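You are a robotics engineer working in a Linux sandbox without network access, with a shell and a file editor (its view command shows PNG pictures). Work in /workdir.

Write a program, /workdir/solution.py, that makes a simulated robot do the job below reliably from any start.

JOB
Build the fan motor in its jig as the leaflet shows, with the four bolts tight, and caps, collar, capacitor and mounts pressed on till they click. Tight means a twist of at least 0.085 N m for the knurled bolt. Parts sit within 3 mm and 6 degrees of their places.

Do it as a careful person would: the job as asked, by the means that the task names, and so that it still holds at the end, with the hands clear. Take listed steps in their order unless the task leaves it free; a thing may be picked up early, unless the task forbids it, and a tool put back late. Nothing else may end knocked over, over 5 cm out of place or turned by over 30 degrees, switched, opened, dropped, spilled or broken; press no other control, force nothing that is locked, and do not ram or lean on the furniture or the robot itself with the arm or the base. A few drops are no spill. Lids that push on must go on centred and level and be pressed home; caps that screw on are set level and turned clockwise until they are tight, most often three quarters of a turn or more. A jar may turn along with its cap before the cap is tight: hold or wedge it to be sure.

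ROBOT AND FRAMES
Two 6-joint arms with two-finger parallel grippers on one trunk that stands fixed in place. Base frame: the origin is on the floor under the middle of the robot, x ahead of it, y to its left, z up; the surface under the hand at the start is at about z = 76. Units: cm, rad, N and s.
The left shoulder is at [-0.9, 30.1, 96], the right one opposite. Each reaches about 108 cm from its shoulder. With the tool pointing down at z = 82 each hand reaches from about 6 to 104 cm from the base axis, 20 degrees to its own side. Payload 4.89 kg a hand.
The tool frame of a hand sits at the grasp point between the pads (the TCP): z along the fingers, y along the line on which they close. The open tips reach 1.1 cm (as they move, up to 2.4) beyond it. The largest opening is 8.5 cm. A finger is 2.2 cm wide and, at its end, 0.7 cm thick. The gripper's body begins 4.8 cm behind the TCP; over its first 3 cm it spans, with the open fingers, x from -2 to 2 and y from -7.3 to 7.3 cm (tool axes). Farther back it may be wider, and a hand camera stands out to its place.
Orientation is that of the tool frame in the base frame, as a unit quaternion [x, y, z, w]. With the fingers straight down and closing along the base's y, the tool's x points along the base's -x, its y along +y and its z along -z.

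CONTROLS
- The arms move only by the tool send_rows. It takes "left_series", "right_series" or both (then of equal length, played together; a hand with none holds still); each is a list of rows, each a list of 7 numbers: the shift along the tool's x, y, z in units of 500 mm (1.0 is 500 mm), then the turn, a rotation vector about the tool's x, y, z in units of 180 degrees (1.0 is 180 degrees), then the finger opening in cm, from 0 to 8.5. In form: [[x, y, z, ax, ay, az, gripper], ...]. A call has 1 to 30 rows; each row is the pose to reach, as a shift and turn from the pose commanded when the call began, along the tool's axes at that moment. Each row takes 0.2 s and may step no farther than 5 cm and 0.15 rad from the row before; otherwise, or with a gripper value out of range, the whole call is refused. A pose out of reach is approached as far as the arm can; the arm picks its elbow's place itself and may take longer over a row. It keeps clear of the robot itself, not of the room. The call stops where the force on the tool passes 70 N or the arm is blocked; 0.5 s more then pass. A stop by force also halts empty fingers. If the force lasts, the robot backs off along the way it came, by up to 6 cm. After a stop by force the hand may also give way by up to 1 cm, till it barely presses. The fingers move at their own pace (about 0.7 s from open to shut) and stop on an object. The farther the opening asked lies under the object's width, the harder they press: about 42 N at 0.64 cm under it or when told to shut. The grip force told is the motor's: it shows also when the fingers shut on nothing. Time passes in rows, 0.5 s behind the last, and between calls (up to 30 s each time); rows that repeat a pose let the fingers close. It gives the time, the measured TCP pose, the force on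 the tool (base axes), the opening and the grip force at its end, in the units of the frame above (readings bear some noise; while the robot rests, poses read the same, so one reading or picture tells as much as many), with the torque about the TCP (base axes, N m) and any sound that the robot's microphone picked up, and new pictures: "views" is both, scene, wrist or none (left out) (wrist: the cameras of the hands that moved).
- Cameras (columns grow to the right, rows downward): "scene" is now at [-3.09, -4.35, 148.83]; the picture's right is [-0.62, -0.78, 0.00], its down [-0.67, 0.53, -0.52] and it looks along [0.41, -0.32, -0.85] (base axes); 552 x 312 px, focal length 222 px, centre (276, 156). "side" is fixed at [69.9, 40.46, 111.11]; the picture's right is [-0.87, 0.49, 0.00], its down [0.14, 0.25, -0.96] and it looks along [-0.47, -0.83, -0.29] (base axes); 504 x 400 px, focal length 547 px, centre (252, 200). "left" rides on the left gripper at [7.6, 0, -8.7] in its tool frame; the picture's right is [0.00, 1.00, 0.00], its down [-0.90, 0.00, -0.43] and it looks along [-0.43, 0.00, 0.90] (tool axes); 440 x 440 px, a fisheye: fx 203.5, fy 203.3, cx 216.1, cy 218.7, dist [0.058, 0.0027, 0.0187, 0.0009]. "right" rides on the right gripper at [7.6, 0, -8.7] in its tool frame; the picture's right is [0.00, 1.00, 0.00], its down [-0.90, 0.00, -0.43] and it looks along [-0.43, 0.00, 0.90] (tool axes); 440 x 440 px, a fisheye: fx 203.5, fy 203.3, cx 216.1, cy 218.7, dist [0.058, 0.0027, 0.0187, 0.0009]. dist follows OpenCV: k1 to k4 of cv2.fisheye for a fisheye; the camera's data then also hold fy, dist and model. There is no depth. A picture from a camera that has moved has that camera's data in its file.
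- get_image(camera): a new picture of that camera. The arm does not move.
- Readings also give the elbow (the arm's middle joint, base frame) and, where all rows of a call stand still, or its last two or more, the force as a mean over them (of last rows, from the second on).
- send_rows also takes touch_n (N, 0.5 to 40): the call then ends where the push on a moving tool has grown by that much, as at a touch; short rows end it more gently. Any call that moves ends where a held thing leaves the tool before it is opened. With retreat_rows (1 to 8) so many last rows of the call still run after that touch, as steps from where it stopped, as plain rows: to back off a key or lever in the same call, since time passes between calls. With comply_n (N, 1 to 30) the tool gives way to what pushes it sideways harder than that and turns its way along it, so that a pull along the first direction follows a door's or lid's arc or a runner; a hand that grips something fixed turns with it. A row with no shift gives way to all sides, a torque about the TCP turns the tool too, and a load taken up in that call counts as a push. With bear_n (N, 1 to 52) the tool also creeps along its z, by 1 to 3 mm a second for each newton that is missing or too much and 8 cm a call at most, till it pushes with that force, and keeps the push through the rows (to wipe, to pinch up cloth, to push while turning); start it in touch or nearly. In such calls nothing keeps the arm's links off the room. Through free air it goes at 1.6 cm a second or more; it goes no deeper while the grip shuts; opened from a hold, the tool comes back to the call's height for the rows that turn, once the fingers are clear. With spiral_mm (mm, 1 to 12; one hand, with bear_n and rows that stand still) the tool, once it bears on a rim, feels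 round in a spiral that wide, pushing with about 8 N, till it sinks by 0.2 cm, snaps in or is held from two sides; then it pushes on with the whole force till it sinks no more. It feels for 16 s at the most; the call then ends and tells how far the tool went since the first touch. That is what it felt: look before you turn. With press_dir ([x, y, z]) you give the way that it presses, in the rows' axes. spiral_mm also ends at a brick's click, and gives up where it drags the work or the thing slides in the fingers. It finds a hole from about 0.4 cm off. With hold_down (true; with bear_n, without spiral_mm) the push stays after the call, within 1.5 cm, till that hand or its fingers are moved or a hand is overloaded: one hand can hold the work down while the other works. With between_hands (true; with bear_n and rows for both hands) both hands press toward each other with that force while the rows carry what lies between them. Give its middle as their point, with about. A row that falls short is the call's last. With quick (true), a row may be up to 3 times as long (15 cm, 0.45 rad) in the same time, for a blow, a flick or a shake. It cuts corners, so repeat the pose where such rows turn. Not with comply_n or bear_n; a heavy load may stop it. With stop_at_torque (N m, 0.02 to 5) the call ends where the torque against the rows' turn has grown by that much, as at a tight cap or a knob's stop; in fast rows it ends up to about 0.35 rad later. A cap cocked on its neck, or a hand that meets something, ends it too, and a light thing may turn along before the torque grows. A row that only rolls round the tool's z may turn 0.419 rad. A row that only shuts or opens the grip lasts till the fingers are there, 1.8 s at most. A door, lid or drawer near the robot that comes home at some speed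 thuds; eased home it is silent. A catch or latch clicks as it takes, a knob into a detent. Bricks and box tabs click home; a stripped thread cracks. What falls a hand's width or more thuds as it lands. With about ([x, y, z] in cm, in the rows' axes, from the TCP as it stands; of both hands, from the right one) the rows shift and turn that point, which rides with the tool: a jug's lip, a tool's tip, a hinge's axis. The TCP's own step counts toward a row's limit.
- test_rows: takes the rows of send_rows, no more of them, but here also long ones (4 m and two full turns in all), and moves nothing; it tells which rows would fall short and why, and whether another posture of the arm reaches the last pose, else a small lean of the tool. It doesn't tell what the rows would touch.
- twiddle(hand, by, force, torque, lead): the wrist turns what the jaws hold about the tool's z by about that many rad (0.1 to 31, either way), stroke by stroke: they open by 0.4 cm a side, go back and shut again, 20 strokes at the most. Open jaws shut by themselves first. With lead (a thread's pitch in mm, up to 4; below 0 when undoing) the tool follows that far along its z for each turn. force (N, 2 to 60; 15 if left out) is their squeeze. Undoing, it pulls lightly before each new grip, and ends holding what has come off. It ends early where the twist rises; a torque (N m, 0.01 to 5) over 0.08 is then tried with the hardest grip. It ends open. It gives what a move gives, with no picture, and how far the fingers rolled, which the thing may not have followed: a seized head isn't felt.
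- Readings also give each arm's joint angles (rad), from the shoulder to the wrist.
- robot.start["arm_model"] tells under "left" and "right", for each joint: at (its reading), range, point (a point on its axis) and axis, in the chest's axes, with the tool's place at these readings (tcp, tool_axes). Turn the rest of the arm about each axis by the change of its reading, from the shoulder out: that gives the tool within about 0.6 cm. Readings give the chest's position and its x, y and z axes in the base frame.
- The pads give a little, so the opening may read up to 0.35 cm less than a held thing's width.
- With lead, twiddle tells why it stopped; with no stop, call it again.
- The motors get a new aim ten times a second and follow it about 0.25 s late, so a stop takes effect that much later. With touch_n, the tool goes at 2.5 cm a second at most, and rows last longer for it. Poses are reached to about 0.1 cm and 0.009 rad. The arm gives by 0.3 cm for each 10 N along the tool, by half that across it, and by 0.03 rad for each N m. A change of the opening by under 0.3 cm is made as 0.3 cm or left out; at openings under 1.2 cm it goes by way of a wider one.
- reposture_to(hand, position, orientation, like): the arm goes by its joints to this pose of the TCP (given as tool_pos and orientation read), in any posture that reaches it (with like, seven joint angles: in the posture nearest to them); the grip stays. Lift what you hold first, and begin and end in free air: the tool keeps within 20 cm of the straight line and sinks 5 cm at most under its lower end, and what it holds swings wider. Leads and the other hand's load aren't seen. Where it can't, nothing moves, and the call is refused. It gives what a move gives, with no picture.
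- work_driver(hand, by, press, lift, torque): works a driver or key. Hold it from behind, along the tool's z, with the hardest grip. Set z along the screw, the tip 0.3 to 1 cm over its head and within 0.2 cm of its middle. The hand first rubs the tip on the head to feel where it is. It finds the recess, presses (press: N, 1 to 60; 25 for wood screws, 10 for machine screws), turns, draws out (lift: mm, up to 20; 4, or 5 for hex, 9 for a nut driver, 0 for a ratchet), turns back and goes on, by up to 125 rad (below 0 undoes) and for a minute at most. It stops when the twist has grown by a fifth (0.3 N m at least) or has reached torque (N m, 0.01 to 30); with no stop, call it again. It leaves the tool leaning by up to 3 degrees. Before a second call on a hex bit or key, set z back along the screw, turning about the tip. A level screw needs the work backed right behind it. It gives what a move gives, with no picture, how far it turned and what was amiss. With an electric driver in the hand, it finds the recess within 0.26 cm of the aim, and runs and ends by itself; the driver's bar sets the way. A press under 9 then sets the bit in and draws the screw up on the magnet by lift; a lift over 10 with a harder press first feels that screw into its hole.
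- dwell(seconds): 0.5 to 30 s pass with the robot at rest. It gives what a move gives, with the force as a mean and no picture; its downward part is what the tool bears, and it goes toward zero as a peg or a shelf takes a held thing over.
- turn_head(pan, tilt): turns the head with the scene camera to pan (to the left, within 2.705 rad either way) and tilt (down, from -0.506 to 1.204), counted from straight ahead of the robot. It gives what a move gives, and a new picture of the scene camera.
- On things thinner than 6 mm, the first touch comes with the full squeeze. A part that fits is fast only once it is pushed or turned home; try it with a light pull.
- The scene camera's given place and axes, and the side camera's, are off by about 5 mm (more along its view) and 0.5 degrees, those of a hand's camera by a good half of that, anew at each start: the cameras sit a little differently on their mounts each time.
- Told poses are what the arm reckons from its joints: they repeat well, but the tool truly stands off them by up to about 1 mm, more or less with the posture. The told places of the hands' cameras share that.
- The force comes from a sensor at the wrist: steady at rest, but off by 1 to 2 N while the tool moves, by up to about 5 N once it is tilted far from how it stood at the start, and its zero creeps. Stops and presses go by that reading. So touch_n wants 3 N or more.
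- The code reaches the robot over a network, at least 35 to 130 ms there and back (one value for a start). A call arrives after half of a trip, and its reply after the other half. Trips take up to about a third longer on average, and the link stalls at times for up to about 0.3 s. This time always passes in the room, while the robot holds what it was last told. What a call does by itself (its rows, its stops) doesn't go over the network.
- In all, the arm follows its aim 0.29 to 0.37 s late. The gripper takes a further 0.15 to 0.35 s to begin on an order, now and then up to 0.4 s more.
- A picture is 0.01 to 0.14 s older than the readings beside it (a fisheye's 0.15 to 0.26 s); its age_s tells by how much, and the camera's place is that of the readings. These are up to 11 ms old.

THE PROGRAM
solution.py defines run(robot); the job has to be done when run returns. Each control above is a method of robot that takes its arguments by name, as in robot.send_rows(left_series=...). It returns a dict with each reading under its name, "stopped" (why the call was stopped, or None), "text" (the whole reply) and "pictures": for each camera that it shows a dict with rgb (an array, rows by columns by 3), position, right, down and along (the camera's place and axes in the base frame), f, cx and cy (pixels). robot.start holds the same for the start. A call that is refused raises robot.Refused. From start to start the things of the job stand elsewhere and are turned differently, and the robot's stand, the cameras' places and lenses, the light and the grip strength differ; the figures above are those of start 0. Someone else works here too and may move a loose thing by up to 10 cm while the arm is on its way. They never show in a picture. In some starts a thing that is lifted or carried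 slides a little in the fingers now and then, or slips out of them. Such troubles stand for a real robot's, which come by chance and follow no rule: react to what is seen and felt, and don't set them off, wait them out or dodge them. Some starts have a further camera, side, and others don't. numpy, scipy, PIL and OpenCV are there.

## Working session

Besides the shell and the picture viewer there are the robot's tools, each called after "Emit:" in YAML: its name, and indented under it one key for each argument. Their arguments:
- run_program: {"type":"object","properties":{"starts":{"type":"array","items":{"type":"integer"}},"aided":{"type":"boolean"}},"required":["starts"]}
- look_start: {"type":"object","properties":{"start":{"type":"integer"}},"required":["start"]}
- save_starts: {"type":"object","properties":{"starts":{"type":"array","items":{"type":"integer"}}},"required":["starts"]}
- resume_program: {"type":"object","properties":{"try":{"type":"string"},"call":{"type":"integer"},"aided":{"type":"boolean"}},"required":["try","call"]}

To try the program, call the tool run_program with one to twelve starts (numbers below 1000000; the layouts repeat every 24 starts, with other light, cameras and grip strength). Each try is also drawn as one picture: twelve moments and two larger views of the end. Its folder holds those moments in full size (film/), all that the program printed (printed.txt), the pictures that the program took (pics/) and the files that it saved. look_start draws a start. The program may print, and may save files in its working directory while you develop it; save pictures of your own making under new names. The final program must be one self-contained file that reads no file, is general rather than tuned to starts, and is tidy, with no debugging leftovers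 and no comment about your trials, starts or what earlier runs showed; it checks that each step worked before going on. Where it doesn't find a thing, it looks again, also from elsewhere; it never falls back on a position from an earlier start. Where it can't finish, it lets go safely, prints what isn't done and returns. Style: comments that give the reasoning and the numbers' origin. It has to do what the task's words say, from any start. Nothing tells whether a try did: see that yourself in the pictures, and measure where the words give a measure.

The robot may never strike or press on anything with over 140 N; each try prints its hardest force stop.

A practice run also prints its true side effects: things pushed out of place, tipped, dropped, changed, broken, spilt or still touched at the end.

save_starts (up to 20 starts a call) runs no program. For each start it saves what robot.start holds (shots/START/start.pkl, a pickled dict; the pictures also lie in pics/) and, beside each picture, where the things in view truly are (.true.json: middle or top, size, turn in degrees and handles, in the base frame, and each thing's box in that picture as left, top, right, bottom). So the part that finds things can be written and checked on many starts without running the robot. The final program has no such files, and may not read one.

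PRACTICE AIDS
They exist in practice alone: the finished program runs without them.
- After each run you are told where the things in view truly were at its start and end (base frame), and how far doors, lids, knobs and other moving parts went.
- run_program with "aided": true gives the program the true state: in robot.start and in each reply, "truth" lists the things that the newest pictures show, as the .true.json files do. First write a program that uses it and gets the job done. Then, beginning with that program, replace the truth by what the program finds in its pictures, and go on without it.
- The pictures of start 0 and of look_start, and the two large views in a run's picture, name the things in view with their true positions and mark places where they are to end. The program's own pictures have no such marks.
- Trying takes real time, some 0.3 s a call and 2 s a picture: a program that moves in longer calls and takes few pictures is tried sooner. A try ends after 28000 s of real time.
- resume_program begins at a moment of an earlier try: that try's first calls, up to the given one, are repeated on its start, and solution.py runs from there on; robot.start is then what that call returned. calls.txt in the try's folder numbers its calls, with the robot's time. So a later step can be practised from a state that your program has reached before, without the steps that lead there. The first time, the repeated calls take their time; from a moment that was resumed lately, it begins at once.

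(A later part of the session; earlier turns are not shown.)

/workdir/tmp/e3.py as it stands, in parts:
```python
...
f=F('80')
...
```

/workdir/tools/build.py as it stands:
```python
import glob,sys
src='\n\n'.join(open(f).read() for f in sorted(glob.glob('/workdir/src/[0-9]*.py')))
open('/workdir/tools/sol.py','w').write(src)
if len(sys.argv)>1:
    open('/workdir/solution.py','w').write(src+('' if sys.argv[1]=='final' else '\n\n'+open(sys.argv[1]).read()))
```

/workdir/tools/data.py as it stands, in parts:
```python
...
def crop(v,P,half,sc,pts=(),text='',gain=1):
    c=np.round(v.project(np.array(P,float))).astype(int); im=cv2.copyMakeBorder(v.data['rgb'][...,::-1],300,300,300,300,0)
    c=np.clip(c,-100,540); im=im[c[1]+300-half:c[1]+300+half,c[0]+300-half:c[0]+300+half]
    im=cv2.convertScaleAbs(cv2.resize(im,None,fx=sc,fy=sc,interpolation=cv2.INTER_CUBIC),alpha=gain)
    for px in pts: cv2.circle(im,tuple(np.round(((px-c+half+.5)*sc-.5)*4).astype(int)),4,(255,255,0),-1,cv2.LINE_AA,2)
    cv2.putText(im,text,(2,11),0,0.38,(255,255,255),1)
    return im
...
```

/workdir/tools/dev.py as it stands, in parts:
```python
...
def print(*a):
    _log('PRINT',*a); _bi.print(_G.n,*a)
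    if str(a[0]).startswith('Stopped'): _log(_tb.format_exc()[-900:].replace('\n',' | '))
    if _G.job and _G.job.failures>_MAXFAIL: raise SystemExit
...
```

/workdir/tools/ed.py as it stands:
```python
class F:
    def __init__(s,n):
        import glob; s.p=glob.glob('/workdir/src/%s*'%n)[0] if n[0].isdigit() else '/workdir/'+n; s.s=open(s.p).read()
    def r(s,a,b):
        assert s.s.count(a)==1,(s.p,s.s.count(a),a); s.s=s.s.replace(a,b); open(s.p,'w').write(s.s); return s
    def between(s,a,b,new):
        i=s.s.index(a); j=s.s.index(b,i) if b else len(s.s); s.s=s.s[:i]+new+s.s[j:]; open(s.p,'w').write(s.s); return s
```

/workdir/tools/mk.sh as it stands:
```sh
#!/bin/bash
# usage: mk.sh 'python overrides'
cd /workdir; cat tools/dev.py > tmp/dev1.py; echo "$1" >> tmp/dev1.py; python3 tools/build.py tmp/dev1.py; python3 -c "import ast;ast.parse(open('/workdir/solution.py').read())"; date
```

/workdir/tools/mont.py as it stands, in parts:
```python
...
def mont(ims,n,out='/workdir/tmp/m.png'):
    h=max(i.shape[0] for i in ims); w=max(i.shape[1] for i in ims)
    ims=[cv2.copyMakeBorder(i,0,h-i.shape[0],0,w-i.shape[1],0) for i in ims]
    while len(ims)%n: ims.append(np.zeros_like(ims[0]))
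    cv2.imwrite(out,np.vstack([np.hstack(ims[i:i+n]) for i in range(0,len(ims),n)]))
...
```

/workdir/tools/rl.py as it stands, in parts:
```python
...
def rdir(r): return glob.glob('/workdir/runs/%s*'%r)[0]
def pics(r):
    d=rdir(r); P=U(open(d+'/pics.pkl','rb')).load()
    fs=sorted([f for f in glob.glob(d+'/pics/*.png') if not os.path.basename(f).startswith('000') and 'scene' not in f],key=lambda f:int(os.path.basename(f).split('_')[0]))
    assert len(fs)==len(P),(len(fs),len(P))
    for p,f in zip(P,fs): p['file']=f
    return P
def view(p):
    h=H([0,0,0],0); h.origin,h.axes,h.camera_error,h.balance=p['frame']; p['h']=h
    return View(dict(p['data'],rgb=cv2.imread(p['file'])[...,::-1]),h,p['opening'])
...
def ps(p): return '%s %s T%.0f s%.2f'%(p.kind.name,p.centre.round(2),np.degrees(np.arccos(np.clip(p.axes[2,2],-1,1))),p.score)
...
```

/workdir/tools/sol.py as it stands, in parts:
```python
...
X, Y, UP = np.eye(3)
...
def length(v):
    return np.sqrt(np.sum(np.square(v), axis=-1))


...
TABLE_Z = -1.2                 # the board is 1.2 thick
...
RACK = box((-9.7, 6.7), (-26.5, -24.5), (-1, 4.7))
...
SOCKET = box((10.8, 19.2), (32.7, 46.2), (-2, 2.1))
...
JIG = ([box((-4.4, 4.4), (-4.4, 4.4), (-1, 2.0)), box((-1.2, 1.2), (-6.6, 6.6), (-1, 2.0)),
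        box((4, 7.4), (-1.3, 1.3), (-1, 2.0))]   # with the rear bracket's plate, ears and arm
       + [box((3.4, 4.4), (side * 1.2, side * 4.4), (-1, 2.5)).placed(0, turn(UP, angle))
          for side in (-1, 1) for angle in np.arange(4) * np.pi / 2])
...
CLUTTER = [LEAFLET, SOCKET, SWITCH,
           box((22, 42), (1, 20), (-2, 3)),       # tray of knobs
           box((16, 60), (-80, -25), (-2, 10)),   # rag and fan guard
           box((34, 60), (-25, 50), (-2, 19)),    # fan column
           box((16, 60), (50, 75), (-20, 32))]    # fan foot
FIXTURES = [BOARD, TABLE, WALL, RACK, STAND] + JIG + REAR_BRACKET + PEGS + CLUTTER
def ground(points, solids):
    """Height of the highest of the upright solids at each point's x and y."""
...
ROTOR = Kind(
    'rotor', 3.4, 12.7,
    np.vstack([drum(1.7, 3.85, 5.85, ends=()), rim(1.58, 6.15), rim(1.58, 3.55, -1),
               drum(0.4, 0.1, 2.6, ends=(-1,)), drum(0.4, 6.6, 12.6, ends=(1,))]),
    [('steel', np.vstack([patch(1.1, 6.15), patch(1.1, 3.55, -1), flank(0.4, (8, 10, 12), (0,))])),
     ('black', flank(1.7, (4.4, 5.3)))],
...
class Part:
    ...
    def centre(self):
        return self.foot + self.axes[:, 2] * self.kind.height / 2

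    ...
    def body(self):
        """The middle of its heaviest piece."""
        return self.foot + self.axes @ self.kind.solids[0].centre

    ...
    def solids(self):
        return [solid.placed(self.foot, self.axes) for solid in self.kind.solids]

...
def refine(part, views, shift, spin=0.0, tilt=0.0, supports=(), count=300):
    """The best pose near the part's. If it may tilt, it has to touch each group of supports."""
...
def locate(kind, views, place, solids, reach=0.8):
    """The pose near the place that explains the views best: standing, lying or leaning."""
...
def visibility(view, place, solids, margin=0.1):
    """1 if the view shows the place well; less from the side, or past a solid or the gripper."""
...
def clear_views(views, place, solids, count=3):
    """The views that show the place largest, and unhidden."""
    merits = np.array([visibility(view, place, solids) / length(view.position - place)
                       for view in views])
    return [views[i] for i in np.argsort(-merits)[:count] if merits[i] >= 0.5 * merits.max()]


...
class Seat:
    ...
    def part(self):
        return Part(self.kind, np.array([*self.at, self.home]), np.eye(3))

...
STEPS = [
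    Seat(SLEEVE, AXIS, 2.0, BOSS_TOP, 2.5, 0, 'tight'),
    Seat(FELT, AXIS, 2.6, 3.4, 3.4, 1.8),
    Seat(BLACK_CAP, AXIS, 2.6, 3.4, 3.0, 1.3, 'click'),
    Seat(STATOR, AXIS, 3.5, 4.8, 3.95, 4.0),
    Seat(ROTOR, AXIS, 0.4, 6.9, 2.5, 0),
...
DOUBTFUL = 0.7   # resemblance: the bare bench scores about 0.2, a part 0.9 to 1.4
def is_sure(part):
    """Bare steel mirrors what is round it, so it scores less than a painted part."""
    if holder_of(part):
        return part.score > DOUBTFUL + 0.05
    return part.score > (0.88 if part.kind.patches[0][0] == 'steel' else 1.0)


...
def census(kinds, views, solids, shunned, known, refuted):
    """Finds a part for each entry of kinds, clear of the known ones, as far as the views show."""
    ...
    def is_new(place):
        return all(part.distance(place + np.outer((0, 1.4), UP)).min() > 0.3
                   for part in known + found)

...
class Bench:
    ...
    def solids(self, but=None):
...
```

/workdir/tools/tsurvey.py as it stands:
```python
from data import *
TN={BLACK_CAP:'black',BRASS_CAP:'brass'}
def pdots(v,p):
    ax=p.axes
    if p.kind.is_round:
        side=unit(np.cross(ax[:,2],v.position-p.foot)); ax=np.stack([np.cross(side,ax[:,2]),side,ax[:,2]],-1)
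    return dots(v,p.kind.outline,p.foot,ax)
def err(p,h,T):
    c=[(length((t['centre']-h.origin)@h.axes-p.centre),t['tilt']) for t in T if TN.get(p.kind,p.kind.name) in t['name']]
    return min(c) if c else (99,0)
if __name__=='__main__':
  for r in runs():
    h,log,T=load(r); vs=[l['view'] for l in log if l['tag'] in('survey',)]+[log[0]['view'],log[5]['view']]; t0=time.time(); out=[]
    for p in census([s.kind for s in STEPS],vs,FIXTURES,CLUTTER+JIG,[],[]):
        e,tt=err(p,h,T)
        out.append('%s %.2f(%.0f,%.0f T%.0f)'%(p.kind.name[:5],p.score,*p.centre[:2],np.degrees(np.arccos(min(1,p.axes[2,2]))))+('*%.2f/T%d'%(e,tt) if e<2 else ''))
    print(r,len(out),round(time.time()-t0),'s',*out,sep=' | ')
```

```bash
cd /workdir && cat > tools/recensus.py <<'EOF'
from rl import *
import re
for run in sys.argv[1:]:
    P=pics(run); L=open(rdir(run)+'/log.txt').read().split('\n')
    steps=[(int(l.split()[0]),int(l.split()[3])) for l in L if ' STEP ' in l]
    stocks=[(int(l.split()[0]),l) for l in L if ' STOCK ' in l]
    for (n0,_),(n1,l) in zip(stocks,stocks[1:]):
        Q=[p for p in P if max(n0,steps[0][0])<p['n']<=n1 and p['tag']=='survey'][:7]; vs=[view(p) for p in Q]
        i=[k for n,k in steps if n<=Q[0]['n']][-1]; fitted=[s.part() for s in STEPS[:i]]; S=FIXTURES+[s for p in fitted for s in p.solids()]
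        ref=[(m[0],float(m[1]),float(m[2])) for m in re.findall(r'([a-z ]{4,5})\((-?\d+),(-?\d+)',l)]
        t=time.time(); F=census([s.kind for s in STEPS[i:]],vs,S,CLUTTER+JIG+[RACK],fitted,[])
        odd=[p for p in F if not is_sure(p) or not any(r[0].strip()==p.kind.name[:5].strip() and length(p.centre[:2]-r[1:])<1.5 for r in ref)]
        print(run,n1,len(F),'/',19-i,'%.0fs'%(time.time()-t),*[ps(p) for p in odd],sep=' | ',flush=True)
EOF
(./py tools/recensus.py 038_start172 038_start183 038_start191 038_start181 > tmp/a.txt &  ./py tools/recensus.py 038_start177 037_start155 037_start165 038_start170 038_start173 > tmp/b.txt; wait); cat tmp/a.txt tmp/b.txt
cat > tmp/t4.py <<'EOF'
from rl import *
P=[p for p in pics('038_start191') if p['tag']=='rotor' and 190<p['n']<300]; print([p['n'] for p in P])
ims=[]
for g in (P[:3],P[3:6]):
    vs=[view(p) for p in g]; f=locate(ROTOR,vs,np.array([19.57,18.66,0.4]),FIXTURES); print(ps(f),[refine(f,[v],.01,count=5).score for v in vs])
    ims+=[crop(v,f.centre,100,2,pdots(v,f)) for v in vs]
mont(ims,3)
EOF
./py tmp/t4.py
```

```text
038_start172 | 157 | 15 | / | 16 | 7s | bolt [  5.26 -25.48   3.15] T0 s1.02 | nylon spacer [-19.27  26.61  -0.7 ] T0 s1.08
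038_start172 | 270 | 6 | / | 14 | 37s | brass cap [-18.98  13.03   0.52] T0 s0.86 | fibre washer [-19.48  18.75   0.1 ] T0 s0.81 | rubber mount [26.18 43.12 -0.4 ] T90 s0.81 | felt ring [-8.55 12.47  1.1 ] T0 s0.46
038_start172 | 328 | 9 | / | 14 | 28s | fibre washer [-15.93  19.08   0.1 ] T0 s0.92 | rubber mount [-20.18   9.71  -0.6 ] T0 s0.93 | capacitor [17.03 33.52  1.11] T44 s0.74 | bolt [15.95 34.98  4.88] T90 s0.78 | bolt [21.02 37.91 -0.52] T90 s0.78 | bolt [  0.49 -25.43   3.15] T0 s0.52
038_start172 | 393 | 3 | / | 14 | 33s | rubber mount [ 15.29 -39.61  -0.24] T47 s1.02 | rubber mount [26.13 43.26 -0.4 ] T90 s0.79 | bolt [ 13.27 -36.38  -0.52] T90 s0.72
038_start183 | 158 | 17 | / | 17 | 18s | rotor [ 1.33 32.42  5.15] T0 s0.84
038_start191 | 210 | 15 | / | 15 | 16s | rotor [19.59 18.66  0.49] T86 s0.81 | rubber mount [-17.47 -29.8   -0.34] T71 s0.85
038_start191 | 269 | 15 | / | 15 | 18s | nylon spacer [-13.59   1.13   0.5 ] T0 s1.24 | rubber mount [-17.63 -29.89  -0.3 ] T49 s0.84 | rotor [-1.87 -4.86  8.35] T0 s0.72
038_start191 | 351 | 14 | / | 14 | 5s | nylon spacer [-13.59   1.13   0.5 ] T0 s1.23 | rubber mount [-17.6  -29.92  -0.31] T55 s0.84
038_start191 | 372 | 14 | / | 14 | 4s
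038_start181 | 166 | 16 | / | 16 | 5s
038_start177 | 123 | 19 | / | 19 | 10s | nylon spacer [  5.71 -27.76   0.75] T90 s1.15 | sleeve bearing [-19.47  21.53  -0.3 ] T66 s1.00
038_start177 | 242 | 14 | / | 14 | 8s | sleeve bearing [-19.31  21.66  -0.45] T90 s0.85
037_start155 | 188 | 16 | / | 16 | 7s | nylon spacer [-0.69 17.5   0.5 ] T0 s1.33 | stator [ 6.78 30.39  0.93] T16 s0.99
037_start155 | 279 | 14 | / | 14 | 4s
037_start155 | 346 | 12 | / | 12 | 4s
037_start165 | 226 | 15 | / | 15 | 17s | capacitor [-15.52   1.78   1.2 ] T90 s0.97 | rotor [ 5.26 -1.99  6.35] T0 s0.83
038_start170 | 143 | 16 | / | 16 | 5s
038_start170 | 262 | 12 | / | 12 | 4s
038_start173 | 109 | 18 | / | 18 | 9s | sleeve bearing [-19.36  16.43  -0.29] T26 s0.95
038_start173 | 177 | 18 | / | 18 | 14s | sleeve bearing [-19.32  16.53  -0.24] T30 s0.98 | bolt [ -8.35 -25.47   3.15] T0 s0.66
[206, 208, 210, 252, 254, 256, 272, 274, 276, 278, 296, 298]
rotor [19.59 18.64  0.44] T92 s0.77 [np.float64(0.9813772812576338), np.float64(1.207403480548923), np.float64(0.8187825743233024)]
rotor [19.56 18.64  0.38] T92 s0.80 [np.float64(0.9845051699575511), np.float64(1.2089203900357797), np.float64(0.8953360597907492)]
```

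View /workdir/tmp/m.png

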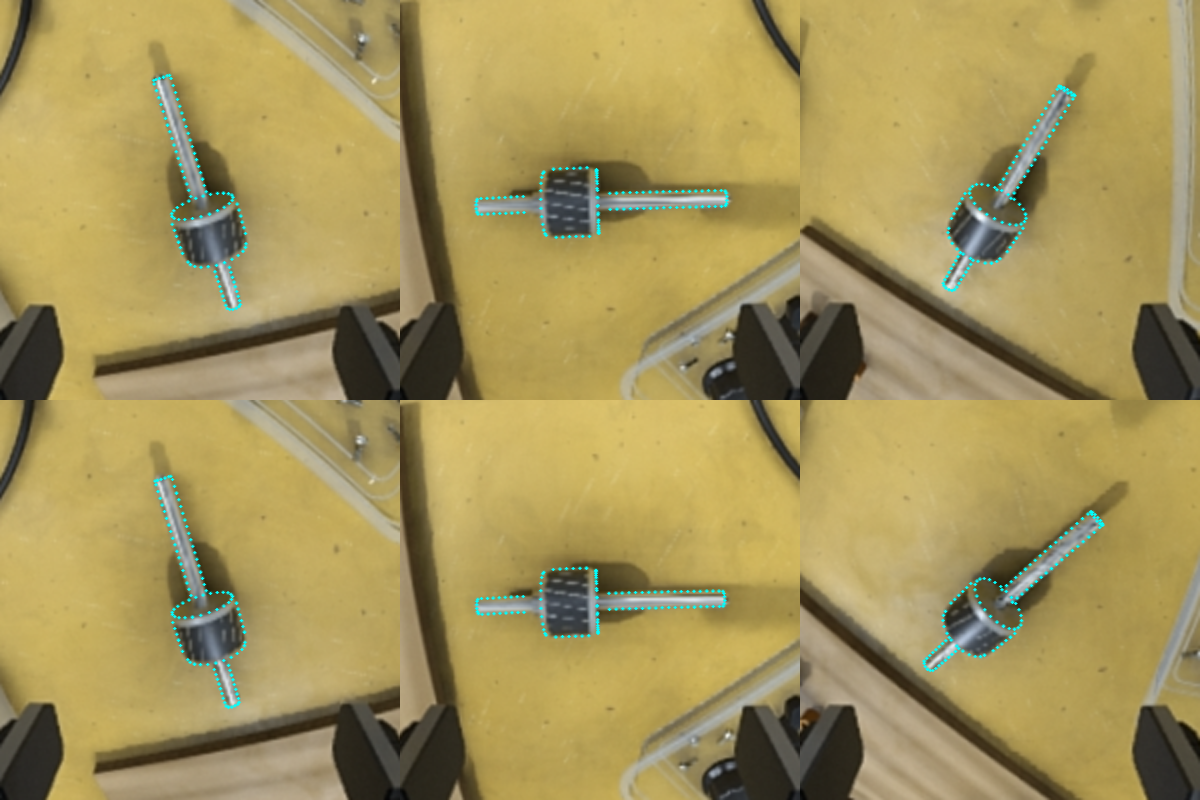

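```bash
cd /workdir && cat > tmp/e4.py <<'EOF'
from ed import F
F('45').r('''    size = max(kind.width, kind.height)
    around = grid''','''    # The clutter's boxes are too generous to tell where a part can rest.
    solids = [solid for solid in solids if solid is SOCKET or solid not in CLUTTER]
    size = max(kind.width, kind.height)
    around = grid''')
F('55').r('''                if is_new(place + 0.7 * UP):
                    yield locate(kind, clear_views(views, place + 0.7 * UP, solids), place, solids)
''','''                if not is_new(place + 0.7 * UP):
                    continue
                hiding = solids + [solid for part in known + found for solid in part.solids()]
                chosen = clear_views(views, place + 0.7 * UP, hiding)
                part = locate(kind, chosen, place, solids)
                # In a single view, it may be something else farther up the line of sight.
                if sum(visibility(view, part.body, hiding) > 0.5 for view in chosen) < 2:
                    part.score = min(part.score, DOUBTFUL + 0.15)
                yield part
''')
EOF
./py tmp/e4.py && python3 tools/build.py final; (./py tools/recensus.py 038_start183 038_start191 038_start181 > tmp/a.txt &  ./py tools/recensus.py 038_start177 037_start165 038_start170 038_start173 > tmp/b.txt; wait); cat tmp/a.txt tmp/b.txt | sed 's/  */ /g'; for s in 170 183; do tools/S 8 038_start$s "touch|push|PRINT|bear" 330 | sed 's/  */ /g'; done
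```

```text
038_start183 | 158 | 17 | / | 17 | 19s | rotor [27.65 50.66 0.5 ] T90 s0.84
038_start191 | 210 | 15 | / | 15 | 5s | rotor [19.76 18.63 0.5 ] T90 s0.96 | rubber mount [-17.45 -29.85 -0.28] T64 s0.83
038_start191 | 269 | 15 | / | 15 | 18s | nylon spacer [-13.59 1.14 0.5 ] T0 s1.24 | rubber mount [-17.62 -29.89 -0.27] T48 s0.84 | rotor [-1.86 -4.87 8.35] T0 s0.72
038_start191 | 351 | 14 | / | 14 | 5s | nylon spacer [-13.59 1.13 0.5 ] T0 s1.23 | rubber mount [-17.5 -29.85 -0.12] T55 s0.82
038_start191 | 372 | 14 | / | 14 | 4s
038_start181 | 166 | 16 | / | 16 | 5s
038_start177 | 123 | 19 | / | 19 | 13s | front bracket [ 7.45 -17.08 1.55] T0 s0.85 | sleeve bearing [-19.49 21.54 -0.32] T67 s1.00 | nylon spacer [-20.13 -3.72 -0.45] T90 s0.94
038_start177 | 242 | 14 | / | 14 | 7s | sleeve bearing [-19.32 21.66 -0.45] T90 s0.85
037_start165 | 226 | 15 | / | 15 | 17s | capacitor [-15.51 1.78 1.2 ] T90 s0.97 | rotor [ 5.26 -1.98 6.35] T0 s0.83
038_start170 | 143 | 16 | / | 16 | 5s
038_start170 | 262 | 12 | / | 12 | 4s
038_start173 | 109 | 18 | / | 18 | 9s | sleeve bearing [-19.39 16.47 -0.36] T23 s0.94
038_start173 | 177 | 18 | / | 18 | 14s | sleeve bearing [-19.4 16.53 -0.36] T23 s0.96 | bolt [ -8.35 -25.45 3.15] T0 s0.66
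== 038_start170
284 586 exam sleeve bearing [-3.3 14.16 0.7 ] T0 s1.17 
293 604 touch True foot [-0.05 -0.1 12.86] [-0.21 0.64 0.2 ] 1.49
297 608 push 12 0.00,-0.01,0.48/-1,-0,6/1.49 0.01,-0.09,0.43/-0,0,11/1.49 0.02,0.02,0.33/-1,-1,12/1.49 -0.00,0.03,0.23/-1,-0,13/1.49
302 615 touch True tips [ 0.02 0.03 13.85] [-0.57 0. 1.2 ] 0.0
306 622 push 45 0.05,-0.13,0.63/-1,0,18/0.00 0.02,-0.08,0.06/-1,0,24/0.00 0.04,-0.08,0.04/-2,1,34/0.00 0.04,-0.11,-0.00/-2,1,42/0.00
312 630 touch True tips [ 0.06 -0.1 13.03] [-0.57 0.28 1.1 ] 1.08
317 637 push 45 0.05,-0.13,3.35/-0,-0,22/0.81 0.05,-0.06,3.26/-1,0,31/0.84 0.04,-0.06,3.23/-0,0,40/0.84 0.03,-0.06,3.21/-0,0,45/0.87 0.05,-0.06,3.18/-1,1,48/0.87
321 644 touch True tips [ 0.03 -0.06 12.8 ] [-0.35 0.07 1.9 ] 1.08
322 645 PRINT Trying again: the sleeve bearing is loose or too high (3.20 cm).
325 648 touch True tips [ 0.1 0.01 12.87] [0. 0. 1.4] 1.08
332 660 push 45 0.07,-0.16,3.03/-1,-0,17/1.55 0.06,-0.11,3.09/-1,0,34/0.96 -0.01,0.03,2.27/1,-1,28/0.93 -0.01,0.03,1.68/-0,-1,26/0.93 0.02,-0.02,1.08/0,1,28/0.93 0.02,-0.00,0.72/0,1,31/0.93 0.02,0.01,-0.00/-0,0,28/0.93
337 669 touch True tips [ 0.04 -0.02 9.55] [-0. -0.28 1.3 ] 1.08
== 038_start183
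273 608 exam sleeve bearing [-18.23 26.23 0.7 ] T0 s1.15 
282 626 touch True foot [ 0.09 -0.03 12.88] [0.07 0.21 1. ] 1.48
285 630 push 12 -0.01,-0.02,0.58/0,0,8/1.48 -0.06,-0.01,0.40/0,0,9/1.48 0.01,-0.06,0.40/0,1,14/1.48
290 637 touch True tips [-0.03 -0.06 14.06] [-0.14 0. 0.7 ] 0.0
295 645 push 45 0.07,-0.04,0.80/0,0,20/0.00 0.04,-0.02,0.41/0,1,28/0.00 -0.04,-0.04,0.08/0,1,33/0.00 0.01,-0.05,0.08/-1,1,42/0.00 0.05,-0.08,0.06/-2,2,46/0.00
301 654 touch True tips [ 0.07 -0.07 13.06] [-0.07 0.5 1.3 ] 1.08
305 662 push 45 0.04,-0.11,3.41/-0,0,24/0.80 0.03,-0.11,3.39/-1,1,35/0.80 0.02,-0.08,3.35/-1,1,42/0.88 0.06,-0.10,3.34/-1,1,46/0.96
310 668 touch True tips [ 0. -0.04 12.98] [-0.07 0.5 0.9 ] 1.08
311 670 PRINT Trying again: the sleeve bearing is loose or too high (3.38 cm).
314 674 touch True tips [ 0.01 -0.05 12.98] [0.21 0.35 1.7 ] 1.08
321 687 push 45 0.01,-0.10,3.32/-1,1,24/1.12 -0.00,-0.10,2.70/-2,1,25/2.56 0.11,-0.09,2.15/-0,2,26/0.80 0.03,0.01,1.52/0,0,28/0.80 0.01,-0.04,1.08/1,1,28/0.80 -0.02,-0.02,0.45/0,0,29/0.80 0.02,-0.01,-0.02/1,0,29/0.80
326 696 touch True tips [ 0. -0.01 9.59] [-0.14 0.42 1.1 ] 1.12
```

```bash
cd /workdir && for f in runs/038*/log.txt; do awk -v f=$(basename $(dirname $f)) '$3=="STEP"{st=$4} /bear \(10,/{b=b" "st":"$5} /thud|crack/{t=t" "st"@"$1} /   tight /{g=g" "$4} /heard:.*(snap|click)/{c=c" "st} END{print f,"bears",b,"| thuds",t,"| twist",g,"| clicks",c}' $f; done
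```

```text
038_start170 bears  2:0) 16:0) 18:0) | thuds  | twist  0.130 0.140 0.155 0.140 | clicks  2 14 15 16 17 18
038_start172 bears  | thuds  5@208 5@297 5@299 5@301 5@303 | twist  | clicks  2
038_start173 bears  14:0) 15:0) 17:0) 18:0) | thuds  | twist  0.130 0.155 0.150 0.130 | clicks  2 14 15 16 17 18
038_start174 bears  15:0) 17:0) 18:0) | thuds  | twist  0.155 0.145 0.175 0.160 | clicks  2 14 15 16 17 18
038_start176 bears  15:0) 17:0) 18:0) | thuds  | twist  0.125 0.130 0.180 0.180 | clicks  2 14 15 16 17 18
038_start177 bears  15:0) 16:0) 18:0) | thuds  | twist  0.140 0.130 0.155 0.145 | clicks  2 14 15 16 17 18
038_start178 bears  | thuds  | twist  0.155 0.145 0.150 0.170 | clicks  2 14 15 16 17 18
038_start181 bears  14:0) 15:0) 17:0) 18:0) | thuds  | twist  0.145 0.130 0.145 0.130 | clicks  2 14 15 16 17 18
038_start183 bears  13:0) 15:0) 17:0) | thuds  | twist  0.150 0.140 0.135 0.125 | clicks  2 14 15 16 17 18
038_start186 bears  15:0) 18:0) | thuds  | twist  0.135 0.140 0.140 0.150 | clicks  2 14 15 16 17 18
038_start188 bears  | thuds  | twist  | clicks  2
038_start191 bears  4:0) 4:3) 15:0) 17:0) | thuds  | twist  0.185 0.140 0.150 0.150 | clicks  2 14 15 16 17 18
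```

```bash
cd /workdir && cat > tmp/e5.py <<'EOF'
from ed import F
F('55').r('''                    part.score = min(part.score, DOUBTFUL + 0.15)
                yield part
''','''                    part.score = min(part.score, DOUBTFUL + 0.15)
                if ground(part.body[None], shunned)[0] == TABLE_Z:
                    yield part
''')
EOF
./py tmp/e5.py && python3 tools/build.py final; (timeout 560 ./py tools/stress.py plain 'range(24)' > tmp/a.txt 2>&1 &  timeout 560 ./py tools/stress.py drop 'range(12)' > tmp/b.txt 2>&1; wait); cat tmp/a.txt | tr '\n' ';'; echo;  cat tmp/b.txt | sed 's/  */ /g'
```

```text
0 | 16s;1 | 21s;2 | 21s;3 | 17s;4 | 18s;5 | 21s;6 | 19s;7 | 16s;8 | 19s;9 | 29s | BLOCKED black cap@[-3.9  6.   0.5] T0 y0;10 | 20s;11 | 14s;12 | 20s;13 | 23s | NONE rubber mount@[ -6.  -27.3   0.6] T0 y0;14 | 49s | NONE rubber mount@[-2.4  5.5  0.6] T0 y0;15 | 22s;16 | 23s;17 | 40s | BLOCKED sleeve bearing@[ 0.3 21.5  0.7] T0 y0;18 | 24s;19 | 31s;20 | 27s;21 | 38s;22 | 26s;
0 | 49s | NONE fibre washer@[-10.8 -0.2 0.1] T0 y0
1 | 45s
2 | 65s
3 | 69s | NONE sleeve bearing@[2.8 5.6 0.7] T0 y0
4 | 63s
5 | 123s
6 | 49s
7 | 52s
```

```bash
cd /workdir && cp src/60_plan.py tmp/60_new.py && cp tmp/src_v1/60_plan.py src/ && python3 tools/build.py && (timeout 500 ./py tools/stress.py plain '(9,13,14,17)' > tmp/a.txt 2>&1 &  timeout 500 ./py tools/stress.py drop '(0,3)' > tmp/b.txt 2>&1; wait); cp tmp/60_new.py src/60_plan.py; python3 tools/build.py final; cat tmp/a.txt tmp/b.txt
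```

```text
9 | 32s | BLOCKED black cap@[-3.9  6.   0.5] T0 y0
13 | 26s | NONE rubber mount@[ -6.  -27.3   0.6] T0 y0
14 | 51s | NONE rubber mount@[-2.4  5.5  0.6] T0 y0
17 | 39s | BLOCKED sleeve bearing@[ 0.3 21.5  0.7] T0 y0
0 | 51s | NONE fibre washer@[-10.8  -0.2   0.1] T0 y0
3 | 80s | NONE sleeve bearing@[2.8 5.6 0.7] T0 y0
```

```bash
cd /workdir && tools/mk.sh '_MAXFAIL=99; _INHAND=False'
```

```text
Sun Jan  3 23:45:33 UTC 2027
```

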